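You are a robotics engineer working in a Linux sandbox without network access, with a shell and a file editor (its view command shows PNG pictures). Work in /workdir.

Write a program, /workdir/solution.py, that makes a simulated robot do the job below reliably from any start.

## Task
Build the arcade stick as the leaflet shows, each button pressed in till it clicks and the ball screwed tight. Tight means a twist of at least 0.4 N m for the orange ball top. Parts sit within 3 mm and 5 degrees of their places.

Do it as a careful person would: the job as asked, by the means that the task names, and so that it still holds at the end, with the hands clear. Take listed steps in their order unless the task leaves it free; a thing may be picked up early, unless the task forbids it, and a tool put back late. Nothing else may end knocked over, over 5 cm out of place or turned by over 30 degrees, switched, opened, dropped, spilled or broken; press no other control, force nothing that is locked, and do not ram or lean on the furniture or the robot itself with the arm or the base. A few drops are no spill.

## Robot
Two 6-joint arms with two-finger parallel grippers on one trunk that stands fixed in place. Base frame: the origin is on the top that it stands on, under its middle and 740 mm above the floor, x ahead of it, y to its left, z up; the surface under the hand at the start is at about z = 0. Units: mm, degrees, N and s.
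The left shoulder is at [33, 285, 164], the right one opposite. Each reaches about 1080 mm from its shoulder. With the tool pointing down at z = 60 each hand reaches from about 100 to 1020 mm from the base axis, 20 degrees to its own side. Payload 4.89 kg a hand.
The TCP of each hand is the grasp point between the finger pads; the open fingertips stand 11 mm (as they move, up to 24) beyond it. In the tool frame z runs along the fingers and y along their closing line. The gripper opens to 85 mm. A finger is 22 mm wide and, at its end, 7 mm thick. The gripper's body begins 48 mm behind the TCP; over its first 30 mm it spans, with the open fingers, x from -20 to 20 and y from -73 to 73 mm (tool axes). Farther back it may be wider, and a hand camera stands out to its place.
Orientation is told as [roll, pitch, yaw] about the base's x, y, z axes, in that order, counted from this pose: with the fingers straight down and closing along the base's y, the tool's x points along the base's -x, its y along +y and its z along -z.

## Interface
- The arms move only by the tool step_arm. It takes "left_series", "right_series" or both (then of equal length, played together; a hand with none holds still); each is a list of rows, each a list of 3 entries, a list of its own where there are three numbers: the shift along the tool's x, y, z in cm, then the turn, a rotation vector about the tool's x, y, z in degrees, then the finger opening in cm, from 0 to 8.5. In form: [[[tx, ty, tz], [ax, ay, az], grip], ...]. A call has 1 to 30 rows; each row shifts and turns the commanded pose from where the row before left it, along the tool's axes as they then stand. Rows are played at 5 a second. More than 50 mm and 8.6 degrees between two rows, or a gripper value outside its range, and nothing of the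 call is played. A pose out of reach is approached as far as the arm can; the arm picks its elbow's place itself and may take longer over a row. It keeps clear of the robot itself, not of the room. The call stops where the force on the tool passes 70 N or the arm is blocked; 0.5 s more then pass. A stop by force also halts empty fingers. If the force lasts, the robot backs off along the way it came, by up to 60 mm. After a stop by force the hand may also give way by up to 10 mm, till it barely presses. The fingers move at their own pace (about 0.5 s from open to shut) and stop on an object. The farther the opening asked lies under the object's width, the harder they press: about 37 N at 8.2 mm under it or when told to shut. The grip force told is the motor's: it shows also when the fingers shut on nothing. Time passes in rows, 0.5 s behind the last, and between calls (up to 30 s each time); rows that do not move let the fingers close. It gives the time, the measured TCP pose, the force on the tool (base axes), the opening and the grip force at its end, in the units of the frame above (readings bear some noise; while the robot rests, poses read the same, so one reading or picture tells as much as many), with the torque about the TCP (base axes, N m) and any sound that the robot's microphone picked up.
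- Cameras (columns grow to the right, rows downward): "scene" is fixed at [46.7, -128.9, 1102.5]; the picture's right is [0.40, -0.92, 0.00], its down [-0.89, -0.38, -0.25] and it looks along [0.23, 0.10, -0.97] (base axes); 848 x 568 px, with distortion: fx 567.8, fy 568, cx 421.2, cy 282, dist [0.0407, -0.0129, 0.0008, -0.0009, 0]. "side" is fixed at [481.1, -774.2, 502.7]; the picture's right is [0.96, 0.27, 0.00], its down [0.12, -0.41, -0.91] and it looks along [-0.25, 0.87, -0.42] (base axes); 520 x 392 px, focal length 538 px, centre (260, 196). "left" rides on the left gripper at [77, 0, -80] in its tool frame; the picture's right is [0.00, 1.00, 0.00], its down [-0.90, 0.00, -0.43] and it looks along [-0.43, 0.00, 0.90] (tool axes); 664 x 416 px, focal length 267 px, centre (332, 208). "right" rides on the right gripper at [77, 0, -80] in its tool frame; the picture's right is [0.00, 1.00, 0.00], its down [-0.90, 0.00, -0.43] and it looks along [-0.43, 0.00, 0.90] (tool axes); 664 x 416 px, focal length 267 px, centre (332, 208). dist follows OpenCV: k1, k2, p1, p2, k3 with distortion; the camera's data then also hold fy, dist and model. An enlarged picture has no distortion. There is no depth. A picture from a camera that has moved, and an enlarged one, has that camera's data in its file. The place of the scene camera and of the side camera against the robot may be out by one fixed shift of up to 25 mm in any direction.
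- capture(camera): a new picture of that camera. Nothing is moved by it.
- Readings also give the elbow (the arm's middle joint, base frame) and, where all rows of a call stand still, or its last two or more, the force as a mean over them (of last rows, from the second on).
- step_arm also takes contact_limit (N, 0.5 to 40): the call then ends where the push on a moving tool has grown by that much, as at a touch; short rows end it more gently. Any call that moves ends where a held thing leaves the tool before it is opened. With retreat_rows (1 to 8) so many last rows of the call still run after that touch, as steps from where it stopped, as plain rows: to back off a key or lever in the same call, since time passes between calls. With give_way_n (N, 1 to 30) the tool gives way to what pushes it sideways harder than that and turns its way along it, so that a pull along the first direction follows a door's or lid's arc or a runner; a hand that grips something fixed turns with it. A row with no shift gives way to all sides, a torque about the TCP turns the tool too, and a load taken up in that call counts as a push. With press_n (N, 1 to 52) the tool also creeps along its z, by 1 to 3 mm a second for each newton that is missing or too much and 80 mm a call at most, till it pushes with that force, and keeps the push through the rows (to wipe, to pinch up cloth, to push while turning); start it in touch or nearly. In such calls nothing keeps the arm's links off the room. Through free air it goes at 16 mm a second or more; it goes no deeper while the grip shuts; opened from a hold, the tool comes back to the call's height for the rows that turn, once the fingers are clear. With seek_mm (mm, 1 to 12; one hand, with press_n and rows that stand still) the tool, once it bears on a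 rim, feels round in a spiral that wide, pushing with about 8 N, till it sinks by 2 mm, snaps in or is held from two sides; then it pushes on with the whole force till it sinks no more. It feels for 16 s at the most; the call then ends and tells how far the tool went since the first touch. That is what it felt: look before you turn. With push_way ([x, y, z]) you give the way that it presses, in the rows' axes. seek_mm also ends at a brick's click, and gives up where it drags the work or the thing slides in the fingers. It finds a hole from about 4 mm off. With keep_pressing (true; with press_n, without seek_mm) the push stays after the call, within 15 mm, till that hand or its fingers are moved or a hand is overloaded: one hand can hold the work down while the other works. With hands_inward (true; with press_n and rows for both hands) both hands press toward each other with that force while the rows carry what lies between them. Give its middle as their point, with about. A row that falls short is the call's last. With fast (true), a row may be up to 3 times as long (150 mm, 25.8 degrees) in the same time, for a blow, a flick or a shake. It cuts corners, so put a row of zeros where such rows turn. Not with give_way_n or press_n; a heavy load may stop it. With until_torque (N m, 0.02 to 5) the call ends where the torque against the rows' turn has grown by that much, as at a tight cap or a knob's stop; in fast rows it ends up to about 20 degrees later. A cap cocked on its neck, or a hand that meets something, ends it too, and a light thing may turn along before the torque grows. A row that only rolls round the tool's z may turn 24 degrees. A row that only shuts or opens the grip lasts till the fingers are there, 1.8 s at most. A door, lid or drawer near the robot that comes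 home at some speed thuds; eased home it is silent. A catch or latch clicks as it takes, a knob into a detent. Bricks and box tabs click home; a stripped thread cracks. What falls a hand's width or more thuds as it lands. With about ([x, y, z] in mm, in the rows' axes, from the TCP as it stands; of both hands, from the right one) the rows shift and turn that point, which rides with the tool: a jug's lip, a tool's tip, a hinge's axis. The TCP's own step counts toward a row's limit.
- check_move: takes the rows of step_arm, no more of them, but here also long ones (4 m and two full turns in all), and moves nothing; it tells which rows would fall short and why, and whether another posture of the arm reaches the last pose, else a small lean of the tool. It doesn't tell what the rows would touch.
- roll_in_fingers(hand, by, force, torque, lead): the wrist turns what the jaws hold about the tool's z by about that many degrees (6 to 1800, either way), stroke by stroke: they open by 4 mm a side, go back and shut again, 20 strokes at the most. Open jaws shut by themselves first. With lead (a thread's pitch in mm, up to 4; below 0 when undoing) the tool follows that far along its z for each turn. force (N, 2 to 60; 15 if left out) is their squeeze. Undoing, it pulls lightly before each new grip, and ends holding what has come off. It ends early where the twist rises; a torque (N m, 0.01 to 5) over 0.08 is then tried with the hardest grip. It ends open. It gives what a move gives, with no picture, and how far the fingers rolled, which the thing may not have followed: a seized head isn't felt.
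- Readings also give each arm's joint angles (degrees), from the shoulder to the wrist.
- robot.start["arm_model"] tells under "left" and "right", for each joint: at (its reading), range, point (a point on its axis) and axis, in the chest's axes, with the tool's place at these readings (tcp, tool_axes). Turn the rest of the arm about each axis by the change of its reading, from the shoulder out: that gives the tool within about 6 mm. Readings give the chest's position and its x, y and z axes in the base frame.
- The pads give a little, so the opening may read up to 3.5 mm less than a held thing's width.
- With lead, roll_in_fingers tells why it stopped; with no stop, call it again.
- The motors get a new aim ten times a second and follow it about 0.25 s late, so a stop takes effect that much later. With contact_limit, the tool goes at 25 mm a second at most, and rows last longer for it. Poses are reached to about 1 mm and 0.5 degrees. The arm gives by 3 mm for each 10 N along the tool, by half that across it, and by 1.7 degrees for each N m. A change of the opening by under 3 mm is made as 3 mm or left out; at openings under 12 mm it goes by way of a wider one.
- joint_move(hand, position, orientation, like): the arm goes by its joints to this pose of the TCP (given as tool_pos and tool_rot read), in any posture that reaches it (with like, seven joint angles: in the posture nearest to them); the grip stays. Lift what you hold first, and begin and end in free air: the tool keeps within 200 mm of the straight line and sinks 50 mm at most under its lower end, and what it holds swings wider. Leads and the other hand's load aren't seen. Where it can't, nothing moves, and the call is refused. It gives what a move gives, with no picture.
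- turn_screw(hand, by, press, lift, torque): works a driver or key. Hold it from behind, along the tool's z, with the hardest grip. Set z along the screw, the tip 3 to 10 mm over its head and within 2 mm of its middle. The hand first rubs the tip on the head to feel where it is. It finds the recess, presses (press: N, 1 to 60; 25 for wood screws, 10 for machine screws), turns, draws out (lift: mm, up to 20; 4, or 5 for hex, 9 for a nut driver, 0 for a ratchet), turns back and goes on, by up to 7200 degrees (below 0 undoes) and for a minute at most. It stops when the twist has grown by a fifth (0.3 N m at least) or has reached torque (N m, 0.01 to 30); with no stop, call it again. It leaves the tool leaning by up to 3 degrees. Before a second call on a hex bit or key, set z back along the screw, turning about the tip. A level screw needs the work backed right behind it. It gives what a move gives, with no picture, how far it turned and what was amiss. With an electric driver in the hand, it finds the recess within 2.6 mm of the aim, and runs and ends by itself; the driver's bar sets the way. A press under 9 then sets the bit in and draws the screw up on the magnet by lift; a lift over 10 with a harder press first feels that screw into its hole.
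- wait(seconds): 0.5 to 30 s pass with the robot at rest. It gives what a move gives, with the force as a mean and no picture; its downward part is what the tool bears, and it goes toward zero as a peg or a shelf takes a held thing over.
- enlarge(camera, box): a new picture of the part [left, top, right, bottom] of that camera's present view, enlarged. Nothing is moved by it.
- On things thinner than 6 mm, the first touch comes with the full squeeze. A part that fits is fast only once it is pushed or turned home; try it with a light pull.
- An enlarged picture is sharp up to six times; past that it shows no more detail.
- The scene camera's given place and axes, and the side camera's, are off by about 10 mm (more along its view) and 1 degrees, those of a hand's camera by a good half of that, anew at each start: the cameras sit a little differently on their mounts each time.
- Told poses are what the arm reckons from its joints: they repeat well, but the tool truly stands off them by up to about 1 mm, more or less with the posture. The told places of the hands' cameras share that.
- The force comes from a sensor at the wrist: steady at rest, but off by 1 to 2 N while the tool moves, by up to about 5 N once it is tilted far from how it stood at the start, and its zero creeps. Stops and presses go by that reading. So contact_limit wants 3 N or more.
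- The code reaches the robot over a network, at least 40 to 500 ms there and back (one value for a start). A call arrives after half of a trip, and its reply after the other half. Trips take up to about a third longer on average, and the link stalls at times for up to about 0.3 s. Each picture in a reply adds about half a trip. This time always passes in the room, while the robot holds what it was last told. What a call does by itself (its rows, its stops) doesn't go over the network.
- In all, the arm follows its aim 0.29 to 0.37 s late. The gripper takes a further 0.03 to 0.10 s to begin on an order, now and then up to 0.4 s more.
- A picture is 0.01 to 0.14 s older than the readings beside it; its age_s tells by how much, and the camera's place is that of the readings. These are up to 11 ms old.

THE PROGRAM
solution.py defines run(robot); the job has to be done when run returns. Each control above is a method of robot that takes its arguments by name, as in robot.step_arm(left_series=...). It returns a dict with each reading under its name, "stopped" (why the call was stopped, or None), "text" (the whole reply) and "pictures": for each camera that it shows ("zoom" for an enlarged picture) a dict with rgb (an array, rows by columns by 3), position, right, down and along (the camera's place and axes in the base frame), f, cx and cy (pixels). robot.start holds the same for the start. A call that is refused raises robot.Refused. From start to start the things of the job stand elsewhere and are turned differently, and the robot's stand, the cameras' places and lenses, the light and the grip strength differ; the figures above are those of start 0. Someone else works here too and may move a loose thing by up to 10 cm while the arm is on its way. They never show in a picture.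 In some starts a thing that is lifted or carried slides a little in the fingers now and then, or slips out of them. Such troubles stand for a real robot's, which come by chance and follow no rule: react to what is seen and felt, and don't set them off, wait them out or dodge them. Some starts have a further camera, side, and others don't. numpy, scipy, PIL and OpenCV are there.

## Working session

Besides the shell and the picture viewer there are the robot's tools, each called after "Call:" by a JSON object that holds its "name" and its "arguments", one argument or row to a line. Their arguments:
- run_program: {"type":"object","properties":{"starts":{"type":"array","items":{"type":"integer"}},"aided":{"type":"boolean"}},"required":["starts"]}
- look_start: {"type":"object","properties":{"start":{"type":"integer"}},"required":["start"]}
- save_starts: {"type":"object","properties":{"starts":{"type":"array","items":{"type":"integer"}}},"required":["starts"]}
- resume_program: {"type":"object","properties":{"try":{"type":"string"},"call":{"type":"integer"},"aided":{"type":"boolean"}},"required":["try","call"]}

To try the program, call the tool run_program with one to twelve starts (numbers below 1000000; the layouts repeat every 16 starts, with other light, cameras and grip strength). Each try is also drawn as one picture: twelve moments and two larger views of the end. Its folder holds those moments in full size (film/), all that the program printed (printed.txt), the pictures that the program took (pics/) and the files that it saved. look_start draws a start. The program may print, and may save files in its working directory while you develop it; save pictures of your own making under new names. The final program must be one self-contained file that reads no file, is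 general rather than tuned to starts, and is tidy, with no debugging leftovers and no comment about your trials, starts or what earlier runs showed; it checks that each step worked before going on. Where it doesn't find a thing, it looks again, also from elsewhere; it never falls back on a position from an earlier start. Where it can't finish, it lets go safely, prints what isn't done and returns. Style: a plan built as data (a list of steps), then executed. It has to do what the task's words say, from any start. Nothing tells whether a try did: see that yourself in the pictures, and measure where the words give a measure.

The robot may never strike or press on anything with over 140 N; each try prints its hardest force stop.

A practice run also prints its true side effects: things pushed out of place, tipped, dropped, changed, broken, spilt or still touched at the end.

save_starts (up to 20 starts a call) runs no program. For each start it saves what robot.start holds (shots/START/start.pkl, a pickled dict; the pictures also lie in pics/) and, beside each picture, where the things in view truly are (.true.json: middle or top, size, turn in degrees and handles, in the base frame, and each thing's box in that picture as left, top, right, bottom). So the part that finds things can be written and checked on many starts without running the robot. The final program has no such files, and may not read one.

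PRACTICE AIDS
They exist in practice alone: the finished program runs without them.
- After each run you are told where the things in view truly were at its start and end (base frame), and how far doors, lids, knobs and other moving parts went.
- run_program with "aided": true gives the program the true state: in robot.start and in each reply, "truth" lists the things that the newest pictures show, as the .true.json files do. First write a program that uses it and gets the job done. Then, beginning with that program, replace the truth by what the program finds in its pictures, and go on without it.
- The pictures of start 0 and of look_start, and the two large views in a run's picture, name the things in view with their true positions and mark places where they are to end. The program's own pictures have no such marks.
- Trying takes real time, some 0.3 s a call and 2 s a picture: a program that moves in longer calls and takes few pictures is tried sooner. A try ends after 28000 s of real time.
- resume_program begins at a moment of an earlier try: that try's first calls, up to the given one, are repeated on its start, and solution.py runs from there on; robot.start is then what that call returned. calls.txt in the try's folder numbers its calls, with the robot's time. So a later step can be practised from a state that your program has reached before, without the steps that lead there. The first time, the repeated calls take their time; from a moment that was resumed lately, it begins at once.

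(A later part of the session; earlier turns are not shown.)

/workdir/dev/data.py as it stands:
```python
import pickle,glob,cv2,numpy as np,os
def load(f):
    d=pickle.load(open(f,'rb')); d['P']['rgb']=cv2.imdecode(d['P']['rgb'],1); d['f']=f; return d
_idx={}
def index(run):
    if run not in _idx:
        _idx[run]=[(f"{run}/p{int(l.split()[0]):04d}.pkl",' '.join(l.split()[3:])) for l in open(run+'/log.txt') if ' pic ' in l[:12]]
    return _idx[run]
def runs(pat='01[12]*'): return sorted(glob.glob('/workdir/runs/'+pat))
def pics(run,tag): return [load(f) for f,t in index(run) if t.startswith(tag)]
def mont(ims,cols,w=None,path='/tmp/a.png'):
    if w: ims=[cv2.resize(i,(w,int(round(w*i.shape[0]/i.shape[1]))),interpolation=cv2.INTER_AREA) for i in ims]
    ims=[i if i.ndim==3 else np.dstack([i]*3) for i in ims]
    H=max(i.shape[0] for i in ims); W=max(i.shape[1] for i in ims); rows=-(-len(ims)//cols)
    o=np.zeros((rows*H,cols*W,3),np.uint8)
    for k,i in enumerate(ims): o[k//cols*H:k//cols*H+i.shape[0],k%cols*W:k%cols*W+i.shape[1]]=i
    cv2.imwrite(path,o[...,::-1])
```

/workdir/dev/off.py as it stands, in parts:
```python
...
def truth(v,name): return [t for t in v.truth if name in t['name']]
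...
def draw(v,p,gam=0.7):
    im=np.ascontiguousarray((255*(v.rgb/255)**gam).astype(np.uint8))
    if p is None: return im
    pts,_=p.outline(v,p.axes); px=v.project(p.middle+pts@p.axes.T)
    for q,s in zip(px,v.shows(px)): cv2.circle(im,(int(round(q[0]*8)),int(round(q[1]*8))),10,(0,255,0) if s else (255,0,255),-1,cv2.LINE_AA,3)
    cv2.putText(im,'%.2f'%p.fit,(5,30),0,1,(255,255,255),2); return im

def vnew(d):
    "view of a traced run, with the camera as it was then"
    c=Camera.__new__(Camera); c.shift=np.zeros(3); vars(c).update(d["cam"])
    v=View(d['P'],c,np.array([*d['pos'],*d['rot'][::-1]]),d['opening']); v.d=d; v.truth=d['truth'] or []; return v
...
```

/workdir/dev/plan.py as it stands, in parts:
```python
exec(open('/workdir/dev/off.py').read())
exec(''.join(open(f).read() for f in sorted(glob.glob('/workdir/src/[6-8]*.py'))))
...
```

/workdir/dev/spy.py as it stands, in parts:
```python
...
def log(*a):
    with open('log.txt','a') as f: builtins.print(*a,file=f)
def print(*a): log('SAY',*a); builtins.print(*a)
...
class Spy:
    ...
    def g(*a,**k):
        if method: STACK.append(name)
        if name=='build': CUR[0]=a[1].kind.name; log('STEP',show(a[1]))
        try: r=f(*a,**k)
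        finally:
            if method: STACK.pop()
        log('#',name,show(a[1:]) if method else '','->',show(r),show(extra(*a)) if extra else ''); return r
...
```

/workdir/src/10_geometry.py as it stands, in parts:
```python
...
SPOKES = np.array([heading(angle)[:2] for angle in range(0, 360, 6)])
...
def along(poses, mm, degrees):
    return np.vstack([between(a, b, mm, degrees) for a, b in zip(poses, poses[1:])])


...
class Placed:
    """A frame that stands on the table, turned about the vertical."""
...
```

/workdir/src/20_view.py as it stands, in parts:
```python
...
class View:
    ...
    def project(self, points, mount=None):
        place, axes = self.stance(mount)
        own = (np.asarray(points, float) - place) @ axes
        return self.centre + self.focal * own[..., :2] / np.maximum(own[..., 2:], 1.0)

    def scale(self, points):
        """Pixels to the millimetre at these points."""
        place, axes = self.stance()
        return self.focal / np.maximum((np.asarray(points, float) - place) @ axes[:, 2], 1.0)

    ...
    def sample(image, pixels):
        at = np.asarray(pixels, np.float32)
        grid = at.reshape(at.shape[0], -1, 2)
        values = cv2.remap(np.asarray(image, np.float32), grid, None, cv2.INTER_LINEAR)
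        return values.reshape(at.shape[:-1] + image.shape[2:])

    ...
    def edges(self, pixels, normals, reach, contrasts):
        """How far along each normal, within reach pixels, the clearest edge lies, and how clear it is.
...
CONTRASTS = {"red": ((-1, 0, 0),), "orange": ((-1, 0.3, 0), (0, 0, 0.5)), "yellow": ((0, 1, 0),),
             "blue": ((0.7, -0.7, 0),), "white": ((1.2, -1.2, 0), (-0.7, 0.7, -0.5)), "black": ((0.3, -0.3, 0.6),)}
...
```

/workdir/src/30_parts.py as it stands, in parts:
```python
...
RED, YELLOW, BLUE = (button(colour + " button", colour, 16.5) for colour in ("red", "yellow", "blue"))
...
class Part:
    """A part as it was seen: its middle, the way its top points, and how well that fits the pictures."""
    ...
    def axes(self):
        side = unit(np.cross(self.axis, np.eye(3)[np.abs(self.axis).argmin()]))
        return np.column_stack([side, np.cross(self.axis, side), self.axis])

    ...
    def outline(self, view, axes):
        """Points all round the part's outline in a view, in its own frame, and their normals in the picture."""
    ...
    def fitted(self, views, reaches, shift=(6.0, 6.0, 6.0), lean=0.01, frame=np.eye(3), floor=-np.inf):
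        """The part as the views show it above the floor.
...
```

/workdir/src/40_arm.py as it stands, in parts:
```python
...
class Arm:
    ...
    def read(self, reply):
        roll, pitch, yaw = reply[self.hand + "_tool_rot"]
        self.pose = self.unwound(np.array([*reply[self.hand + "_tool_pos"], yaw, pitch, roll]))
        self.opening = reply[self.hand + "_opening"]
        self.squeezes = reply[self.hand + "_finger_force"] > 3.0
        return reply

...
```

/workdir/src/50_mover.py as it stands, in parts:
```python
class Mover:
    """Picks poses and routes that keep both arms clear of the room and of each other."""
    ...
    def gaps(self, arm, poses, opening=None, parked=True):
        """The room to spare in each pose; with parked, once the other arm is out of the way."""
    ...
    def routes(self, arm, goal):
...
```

View /tmp/a.png

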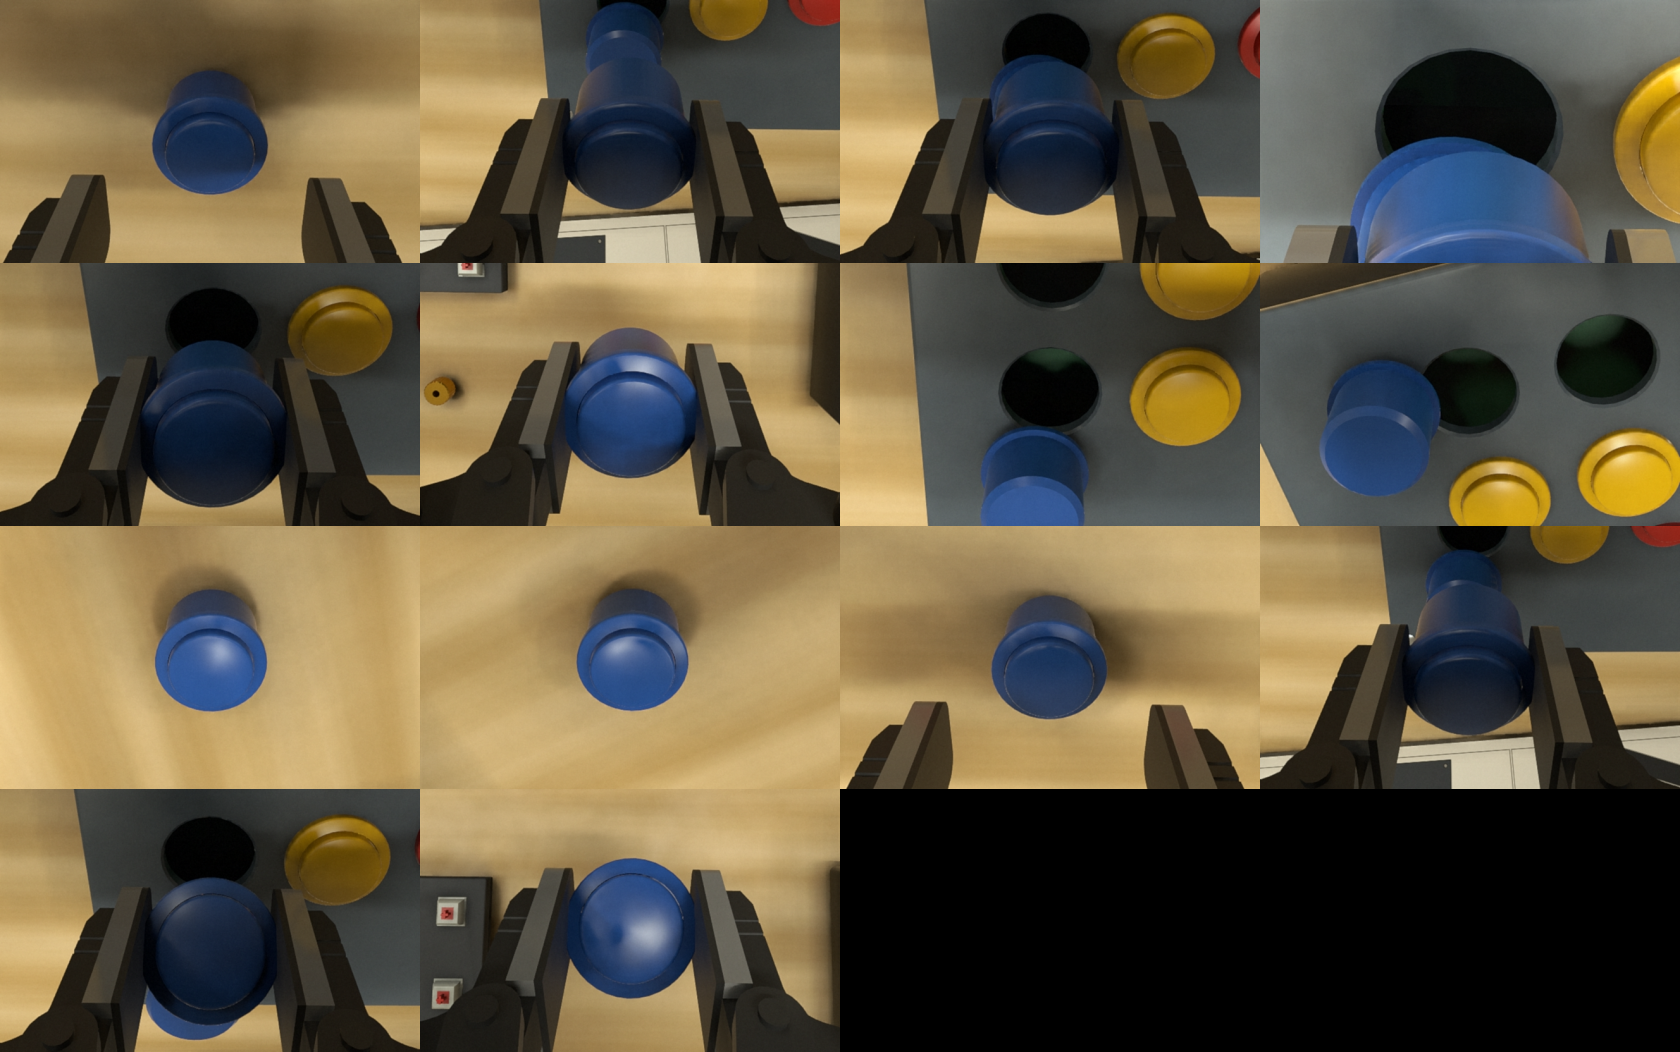

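```bash
cd /workdir && awk '/SAY DROP sleeve/{f=1} f' runs/035_start34/log.txt | grep -vE " pic |fit_case|measure_case|recognise" | sed -E 's/ F \[.*//' | cut -c1-250 | head -42 | tail -32; echo; awk '/SAY DROP blue/{f=1} f' runs/035_start35/log.txt | grep -E "^#|SAY" | grep -vE "fit_case|measure_case|survey" | cut -c1-150 | head -24
```

```text
  528 r step 8 t 641.7 [259.7, 134.0, 313.2] [0.1, 15.0, 90.1]
  531 r step 8 t 644.5 [259.8, 326.6, 329.6] [0.2, 0.0, 90.2]
# survey  -> None 
  534 r step 14 t 648.7 [232.4, 66.9, 181.3] [0.2, 0.0, 90.2]
  538 r step 12 t 652.6 [259.9, 87.7, 182.8] [0.0, 0.3, 164.6]
# inspect sleeve [232.2  95.3  64. ] -> None 
  542 r step 7 t 656.0 [290.4, -57.3, 182.0] [-0.2, 0.2, 165.0]
  546 r step 12 t 659.9 [262.3, -80.1, 182.3] [0.3, -0.2, 90.2]
# inspect sleeve [262.5 -50.6  64. ] -> None 
  550 r step 4 t 662.7 [292.8, -97.8, 182.4] [0.1, 0.2, 89.9]
  554 r step 12 t 666.6 [265.2, -77.6, 182.1] [-0.2, -0.1, 15.1]
# inspect sleeve [292.8 -69.6  64. ] -> None 
  557 r step 1 t 668.5 [265.2, -77.6, 182.1] [-0.2, -0.1, 15.2]
  559 r step 15 t 672.4 [293.0, 249.1, 288.6] [0.2, 10.1, -0.2]
  562 r step 8 t 675.3 [292.0, 50.0, 287.1] [0.2, 9.7, -0.2]
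  565 r step 8 t 678.1 [292.7, -149.9, 287.6] [-0.1, 10.0, 0.2]
  568 r step 15 t 682.4 [380.4, -392.2, 348.3] [-0.2, 10.1, -89.9]
# survey  -> None 
  571 r step 19 t 687.5 [368.1, 47.9, 180.0] [-0.2, -0.4, -90.2]
  575 r step 12 t 691.4 [339.6, 28.4, 181.9] [0.2, -0.2, -14.9]
# inspect sleeve [367.5  20.7  64. ] -> None 
  578 right hand would fall short: row 10 (row 10: the arm would meet the robot's body; short by 26.0 mm and 0.0 degrees; no clear posture reaches the last pose from here; it does with the tool turned by [-4.0, 14.0, 0.0] degrees about the base axes)
  579 right hand would fall short: row 11 (row 11: the arm would meet the robot's body; short by 26.0 mm and 0.0 degrees; no clear posture reaches the last pose from here; it does with the tool turned by [-4.0, 14.0, 0.0] degrees about the base axes)
  580 right hand would fall short: row 15 (row 15: the arm would meet the robot's body; short by 26.0 mm and 0.0 degrees; no clear posture reaches the last pose from here; it does with the tool turned by [-4.0, 14.0, 0.0] degrees about the base axes)
  581 right hand would fall short: row 19 (row 19: the arm would meet the robot's body; short by 25.0 mm and 0.0 degrees; no clear posture reaches the last pose from here; it does with the tool turned by [-4.0, 14.0, 0.0] degrees about the base axes)
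  582 right hand would fall short: row 10 (row 10: the arm would meet the robot's body; short by 26.0 mm and 0.0 degrees; no clear posture reaches the last pose from here; it does with the tool turned by [0.0, 15.0, 0.0] degrees about the base axes)
  583 right hand would fall short: row 11 (row 11: the arm would meet the robot's body; short by 26.0 mm and 0.0 degrees; no clear posture reaches the last pose from here; it does with the tool turned by [0.0, 15.0, 0.0] degrees about the base axes)
  584 right hand would fall short: row 15 (row 15: the arm would meet the robot's body; short by 26.0 mm and 0.0 degrees; no clear posture reaches the last pose from here; it does with the tool turned by [0.0, 15.0, 0.0] degrees about the base axes)
  585 right hand would fall short: row 19 (row 19: the arm would meet the robot's body; short by 25.0 mm and 0.0 degrees; no clear posture reaches the last pose from here; it does with the tool turned by [0.0, 15.0, 0.0] degrees about the base axes)
  587 r step 15 t 697.9 [250.0, -328.9, 139.5] [-0.1, 0.1, -105.0]
  591 r step 12 t 701.8 [270.2, -356.4, 136.4] [0.1, 0.1, -179.9]
# inspect sleeve [ 242.3 -356.4   18. ] -> None 

SAY DROP blue button 0.93
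SAY blue button: the blue button slipped out of the fingers
# at_seat blue button(11.0, -94.0, 45.0) -> None 
# recognise  -> <blue button [ 150.5 -260.9   14.6] ax[  0   0 100] fit0.99> 
# inspect blue button [ 148.7 -261.1   18. ] -> <blue button [ 150.5 -260.9   14.6] ax[  0   0 100] fit0.99> 
# calibrate left -> True [-6.2 -1.7 -2.3 -0.2  0.1  0.5]
# approach <blue button [ 150.5 -260.9   14.6] ax[  0   0 100] fit0.99> -> <left yaw0 p0 turn0> 
# pick <blue button [ 150.5 -260.9   14.6] ax[  0   0 100] fit0.99> -> <left yaw0 p0 turn0> <blue button [ 0.1  0.  20.6] ax[   0    1 -100] fit1.00>
# check_hold left -> None <blue button [ 0.1  0.  20.8] ax[   0    1 -100] fit0.85>
# check_hold left -> None <blue button [ 0.1  0.  21. ] ax[   0    1 -100] fit0.85>
# fit_hole  -> [-0.5 -0. ] 0.96 
# measure_hole left 11.00 -94.00 45.00 15.00 -> None 
# insert left blue button(11.0, -94.0, 45.0) -> None 
# press left blue button(11.0, -94.0, 45.0) None -> True 
# at_seat blue button(11.0, -94.0, 45.0) -> <blue button [ 11.1 -93.7  44.5] ax[  0   0 100] fit0.96> 
# build blue button(11.0, -94.0, 45.0) -> None 
# recognise  -> <blue button [ 277.2 -109.7   63.7] ax[84 -2 55] fit0.45> 
# inspect blue button [ 272.7 -109.9   64. ] -> None 
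# inspect blue button [ 148.7 -261.1   18. ] -> None 
# recognise  -> <blue button [ 275.1 -106.5   69.4] ax[-70  48  52] fit0.45> 
# inspect blue button [ 272.7 -109.9   64. ] -> None 
# inspect blue button [ 244.7 -506.    18. ] -> None 
# inspect blue button [ 244.7 -506.    18. ] -> None 
# inspect blue button [ 244.7 -506.    18. ] -> None 
```

```bash
cd /workdir && cat > /tmp/t2.py <<'E'
exec(open('/workdir/dev/off.py').read())
import re
def after(r,what):
    L=open(r+'/log.txt').read(); L=L[L.index('SAY DROP '+what):]
    return [(f"{r}/p{int(m[0]):04d}.pkl",m[1]) for m in re.findall(r'\n  (\d+) pic . (\w+)',L)]
ims=[]
for s,what in ((32,'sleeve'),(33,'sleeve'),(41,'sleeve'),(35,'blue')):
    A=after(f'/workdir/runs/035_start{s}',what)
    for tag in ('at_seatW','at_seatZ'):
        v=vnew(load([f for f,t in A if t==tag][0])); ims.append(v.rgb.astype(np.uint8))
    v=vnew(load([f for f,t in A if t=='surveyW'][1])); ims.append(v.rgb.astype(np.uint8))
mont(ims,3,w=560)
E
python3 /tmp/t2.py
```

```text
(no output)
```

View /tmp/a.png

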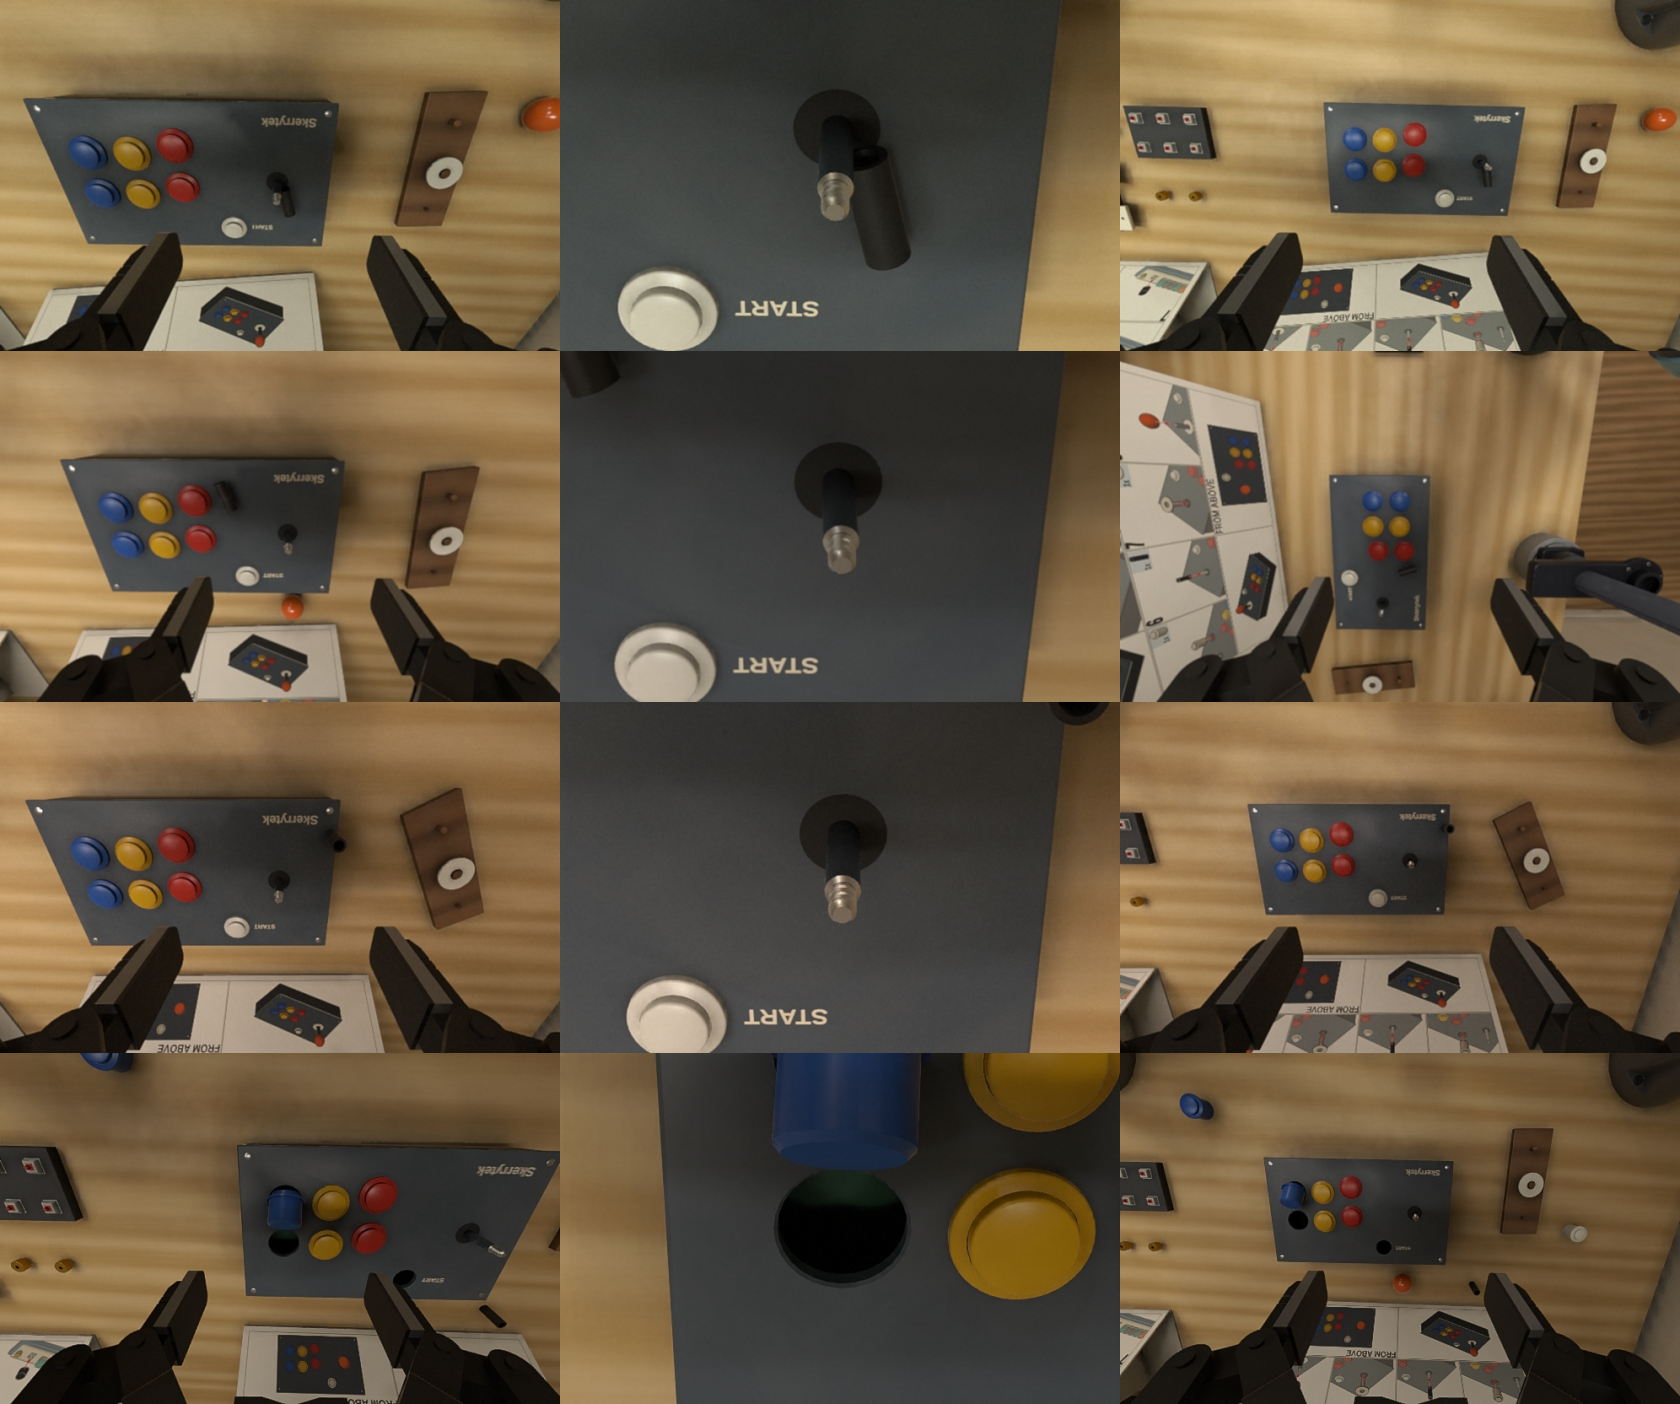

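```bash
cd /workdir && grep -B12 -A8 -m1 "SAY sleeve: the left arm" runs/035_start34/log.txt | sed -E 's/ F \[.*//' | cut -c1-200; cat > /tmp/t2.py <<'E'
exec(open('/workdir/dev/off.py').read())
import re
def after(r,what):
    L=open(r+'/log.txt').read(); L=L[L.index('SAY DROP '+what):]
    return [(f"{r}/p{int(m[0]):04d}.pkl",m[1]) for m in re.findall(r'\n  (\d+) pic . (\w+)',L)]
ims=[]
for s in (32,33,34,41):
    A=after(f'/workdir/runs/035_start{s}','sleeve')
    for f in [f for f,t in A if t in('at_seatW',)][:1]+[f for f,t in A if t in('surveyW',)][1:3]:
        v=vnew(load(f)); t=truth(v,'sleeve')
        if not t: continue
        c=np.array(t[0]['centre'],float); px=v.project(c); sc=v.scale(c); x,y=px.astype(int)
        ring=v.sample(v.tones,px+22*sc*SPOKES)
        print(s,c,t[0]['tilt'],'in',np.median(v.tones[y-1:y+2,x-1:x+2].reshape(-1,3),0),'ring',np.median(ring,0),'sc%.2f'%sc)
E
python3 /tmp/t2.py
```

```text
  610 pic l surveyW sleeve
  612 l step 8 t 728.6 [259.5, -326.7, 330.8] [0.1, 0.0, -89.8]
  613 pic l surveyW sleeve
# survey  -> None 
  615 l step 8 t 731.5 [301.3, -422.9, 137.5] [0.0, 0.2, -90.3]
  616 pic l inspectW sleeve
  617 pic l inspectZ sleeve
  619 l step 12 t 737.1 [274.1, -444.2, 137.1] [-0.2, -0.2, -15.0]
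  620 pic l inspectW sleeve
  621 pic l inspectZ sleeve
# recognise  -> <sleeve [ 305.3 -447.2    9.2] ax[  0 100   1] fit0.44> 
# inspect sleeve [ 301.7 -451.3   18. ] -> None 
SAY sleeve: the left arm has no clear way
  622 l step 1 t 742.4 [274.0, -443.5, 154.7] [-0.2, -0.2, -15.0]
SAY sleeve: the left arm has no clear way
SAY sleeve: the left arm has no clear way
SAY sleeve: the left arm has no clear way
SAY sleeve: the left arm has no clear way
SAY sleeve: the left arm has no clear way
SAY sleeve: the left arm has no clear way
SAY Stopped: gave up on the sleeve. Not done: sleeve, washer, ball top.
32 [315. 177.  58.] 90 in [-0.12  0.27 -1.45] ring [-0.21  0.36 -0.96] sc1.17
32 [315. 177.  58.] 90 in [-0.14  0.32 -1.26] ring [-0.21  0.37 -1.  ] sc0.84
32 [315. 177.  58.] 90 in [-0.15  0.33 -1.11] ring [-0.22  0.39 -0.92] sc0.84
33 [254.   5.  58.] 90 in [-0.13  0.26 -1.33] ring [-0.21  0.35 -1.04] sc1.21
33 [254.   5.  58.] 90 in [-0.12  0.32 -1.28] ring [-0.21  0.36 -1.16] sc0.71
33 [254.   5.  58.] 90 in [-0.15  0.32 -1.02] ring [-0.21  0.37 -0.68] sc0.79
34 [331.  68.  67.] 0 in [-0.16  0.27 -2.06] ring [-0.21  0.37 -0.76] sc1.08
34 [331.  68.  67.] 0 in [-0.14  0.32 -1.72] ring [-0.23  0.39 -0.87] sc0.70
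34 [331.  68.  67.] 0 in [-0.14  0.27 -1.53] ring [-0.21  0.36 -0.83] sc0.77
41 [251. 114.  67.] 0 in [-0.12  0.21 -1.59] ring [-0.11  0.21 -0.83] sc1.40
41 [251. 114.  67.] 0 in [-0.16  0.31 -1.29] ring [-0.13  0.24 -0.59] sc0.91
41 [251. 114.  67.] 0 in [-0.16  0.31 -1.94] ring [-0.    0.02 -0.3 ] sc0.91
```

```bash
cd /workdir && cat dev/fake.py | cut -c1-260; ls shots | tr '\n' ' '; grep -E "learn_room" runs/035_start34/log.txt; grep -E "^  [0-9]+ r step" runs/035_start34/log.txt | tail -1 | cut -c1-100
```

```text
# offline kinematic stand-in, only for checking the planner
import sys,pickle,glob,json,os,copy
src=open('/workdir/solution.py').read()
os.makedirs('/tmp/fk',exist_ok=True); os.chdir('/tmp/fk')
exec(src)
class Fake:
    class Refused(Exception): pass
    def __init__(s,n):
        s.start=pickle.load(open(f'/workdir/shots/{n}/start.pkl','rb')); T={}
        for f in glob.glob(f'/workdir/shots/{n}/pics/*.true.json'):
            for t in json.load(open(f))['things']: T[t['name'],tuple(t['centre'])]=t
        s.T=list(T.values())
        nut=max((t for t in s.T if 'brass' in t['name']),key=lambda t:t['centre'][1],default=None)
        if not any('stick case' in t['name'] for t in s.T): s.T.append(dict(name='arcade stick case',centre=[nut['centre'][0]-75,nut['centre'][1]+375,46],yaw=-90))
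        s.start['truth']=s.T; s.st={k:v for k,v in s.start.items() if k!='pictures'}; s.st['text']=''
    def step_arm(s,**kw):
        for h in('left','right'):
            for t,a,g in kw.get(h+'_series',[]):
                r=s.st[h+'_tool_rot']; T=axes_of([0,0,0,*r[::-1]])
                s.st[h+'_tool_pos']=list(s.st[h+'_tool_pos']+T@np.array(t)*10)
                s.st[h+'_tool_rot']=list(Rotation.from_matrix(T@turned(a)@FINGERS_DOWN).as_euler('ZYX',degrees=True)[::-1]); s.st[h+'_opening']=g*10+(6 if g<3.3 else 0)
        return dict(s.st)
    def check_move(s,**kw): return dict(text='ok')
    def capture(s,**kw): return dict(text='',truth=s.T)
    enlarge=capture
    def roll_in_fingers(s,**kw): return dict(s.st,text='twist')
for n in map(int,sys.argv[1:]):
    open('log.txt','w').close(); t=time.time(); run(Fake(n))
    L=open('log.txt').read().split('\n')
    print(n,round(time.time()-t),' '.join((l.split()[2][0]+str(int(float(l.split()[1])))) if l.startswith('gap') else l if l.startswith(('NO','TROUB','Trouble','Trace','  File')) or 'Error' in l else '' for l in L).split())
0 1 10 1009 11 12 13 14 15 16 2 25 26 3 4 41 42 5 500017 57 6 7 8 9 # learn_room  -> None <489.0 114.0 -3.00> <510.0 -609.0 0.00> 735.00 534.90
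  603 r step 20 t 717.2 [118.9, -117.7, 691.4] [-0.3, -0.2, 10.0] F [-0.7, 0.0, 0.2] Tz -0.01 op 84.
```

```bash
cd /workdir && cat > /tmp/t4.py <<'E'
exec(open('/workdir/dev/off.py').read())
class R: start=pickle.load(open('/workdir/shots/2/start.pkl','rb'))
m=Mover(R); r,l=m.arms; print(r.base,l.base,r.park,l.park)
m.room.case=Placed(300,-15,0); m.room.leaflets=[Placed(489,114,-3),Placed(510,-609,0)]; m.room.far_wall,m.room.left_wall=735,535
r.pose=r.park.copy(); l.pose=np.array([274,-443.5,154.7,-15,0,0]); l.opening=85
print(m.gaps(l,[l.pose,l.park],parked=False))
for k,route in enumerate(islice(m.routes(l,l.park),8)):
    P=along([l.pose,*route],15,6); g=m.gaps(l,P,parked=False); print(k,route[1],round(g.min(),1),P[g.argmin()])
print(max(m.gaps(l,along([l.pose,*route],15,6),parked=False).min() for route in m.routes(l,l.park)))
E
python3 /tmp/t4.py
```

```text
[  59.8 -419.8  164. ] [ 59.8 420.2 164. ] [ 119.8 -119.8  690.    10.     0.     0. ] [119.8 120.2 690.  -10.    0.    0. ]
[-1000.      39.74]
0 [119.8 120.2 690.  -10.    0.    0. ] -1000.0 [ 274.  -443.5  160.   -15.     0.     0. ]
1 [ 250.  -300.   340.   -12.5    0.     0. ] -1000.0 [ 274.  -443.5  160.   -15.     0.     0. ]
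2 [ 250.  -200.   340.   -12.5    0.     0. ] -1000.0 [ 274.  -443.5  160.   -15.     0.     0. ]
3 [ 250.  -100.   480.   -12.5    0.     0. ] -1000.0 [ 274.  -443.5  160.   -15.     0.     0. ]
4 [ 250.  -200.   480.   -12.5    0.     0. ] -1000.0 [ 274.  -443.5  160.   -15.     0.     0. ]
5 [ 250.  -100.   340.   -12.5    0.     0. ] -1000.0 [ 274.  -443.5  160.   -15.     0.     0. ]
6 [250.    0.  480.  -12.5   0.    0. ] -1000.0 [ 274.  -443.5  160.   -15.     0.     0. ]
7 [ 250.  -300.   170.   -12.5    0.     0. ] -1000.0 [ 274.  -443.5  160.   -15.     0.     0. ]
-1000.0
```

```bash
cd /workdir && cat > /tmp/t2.py <<'E'
exec(open('/workdir/dev/off.py').read())
r='/workdir/runs/035_start32'
ims=[]
for n,c in ((366,[315.4,-165,15.6]),(370,[315.4,-165,15.6])):
    v=vnew(load(f'{r}/p{n:04d}.pkl')); p=Part(BLUE,np.array(c)).fitted([v],(3,1.5,1),shift=(3,3,.01))
    pts,nn=p.outline(v,p.axes); px=v.project(p.middle+pts@p.axes.T); sc=v.scale(p.middle)
    o,cl=v.edges(px,nn,sc,CONTRASTS['blue']); print(p.fit,sc); print(np.round(o/sc,1)[::3]); print(cl[::3])
    x,y=v.project(p.middle).astype(int); im=draw(v,p)[y-130:y+130,x-130:x+130]; ims.append(im)
    T=(v.tones@CONTRASTS['blue'][0])[y-130:y+130,x-130:x+130]; ims.append(np.uint8(np.clip(T*90+230,0,255)))
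mont(ims,4,w=420)
E
python3 /tmp/t2.py; grep -hE "^# inspect.*fit" runs/034*/log.txt runs/02[45]*/log.txt | sed -E 's/.*-> <([a-z]+).*fit([0-9.]+)>/\2 \1/' | sort -n | head -12 | tr '\n' ';'
```

```text
0.9856115107913669 5.132261503327894
[-0.3 -0.1 -0.2 -0.1 -0.2 -0.2 -0.3 -0.2 -0.3 -0.3 -0.3 -0.3 -0.2 -0.2 -0.2 -0.1 -0.1 -0.4  0.  -0.  -0.1 -0.1 -0.1 -0.1 -0.2 -0.2 -0.2 -0.2 -0.2 -0.2 -0.2 -0.2 -0.2 -0.2 -0.2 -0.1 -0.1 -0.  -0.
  0.   0.1  0.  -0.   0.   0.   0.1  0. ]
[0.19 0.12 0.13 0.15 0.17 0.2  0.21 0.23 0.23 0.23 0.22 0.19 0.17 0.14 0.11 0.08 0.06 0.04 0.41 0.41 0.41 0.42 0.4  0.4  0.42 0.43 0.42 0.43 0.43 0.42 0.43 0.43 0.41 0.4  0.39 0.39 0.39 0.4  0.39
 0.39 0.4  0.36 0.35 0.36 0.4  0.43 0.42]
1.0 5.1122632763896325
[-1.  -0.2 -0.2 -0.1 -0.1 -0.2 -0.2 -0.2 -0.2 -0.2 -0.2 -0.2 -0.2 -0.3 -0.2 -0.2 -0.   0.   0.  -0.1 -0.1 -0.1 -0.1 -0.1 -0.1 -0.1 -0.1 -0.1 -0.1 -0.1 -0.2 -0.2 -0.1 -0.1 -0.1 -0.1 -0.1 -0.   0.1
  0.1  0.1  0.  -0.1 -0.   0.1  0.1]
[0.16 0.09 0.1  0.12 0.16 0.18 0.2  0.22 0.22 0.24 0.22 0.24 0.19 0.17 0.15 0.13 0.13 0.11 0.37 0.37 0.39 0.4  0.42 0.41 0.41 0.42 0.43 0.43 0.4  0.41 0.4  0.4  0.41 0.41 0.4  0.4  0.41 0.41 0.43
 0.42 0.42 0.39 0.32 0.3  0.31 0.32]
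0.50 ball ;0.65 ball ;0.67 blue ;0.72 blue ;0.74 ball ;0.76 yellow ;0.77 blue ;0.77 yellow ;0.80 white ;0.83 ball ;0.83 washer ;0.83 white ;
```

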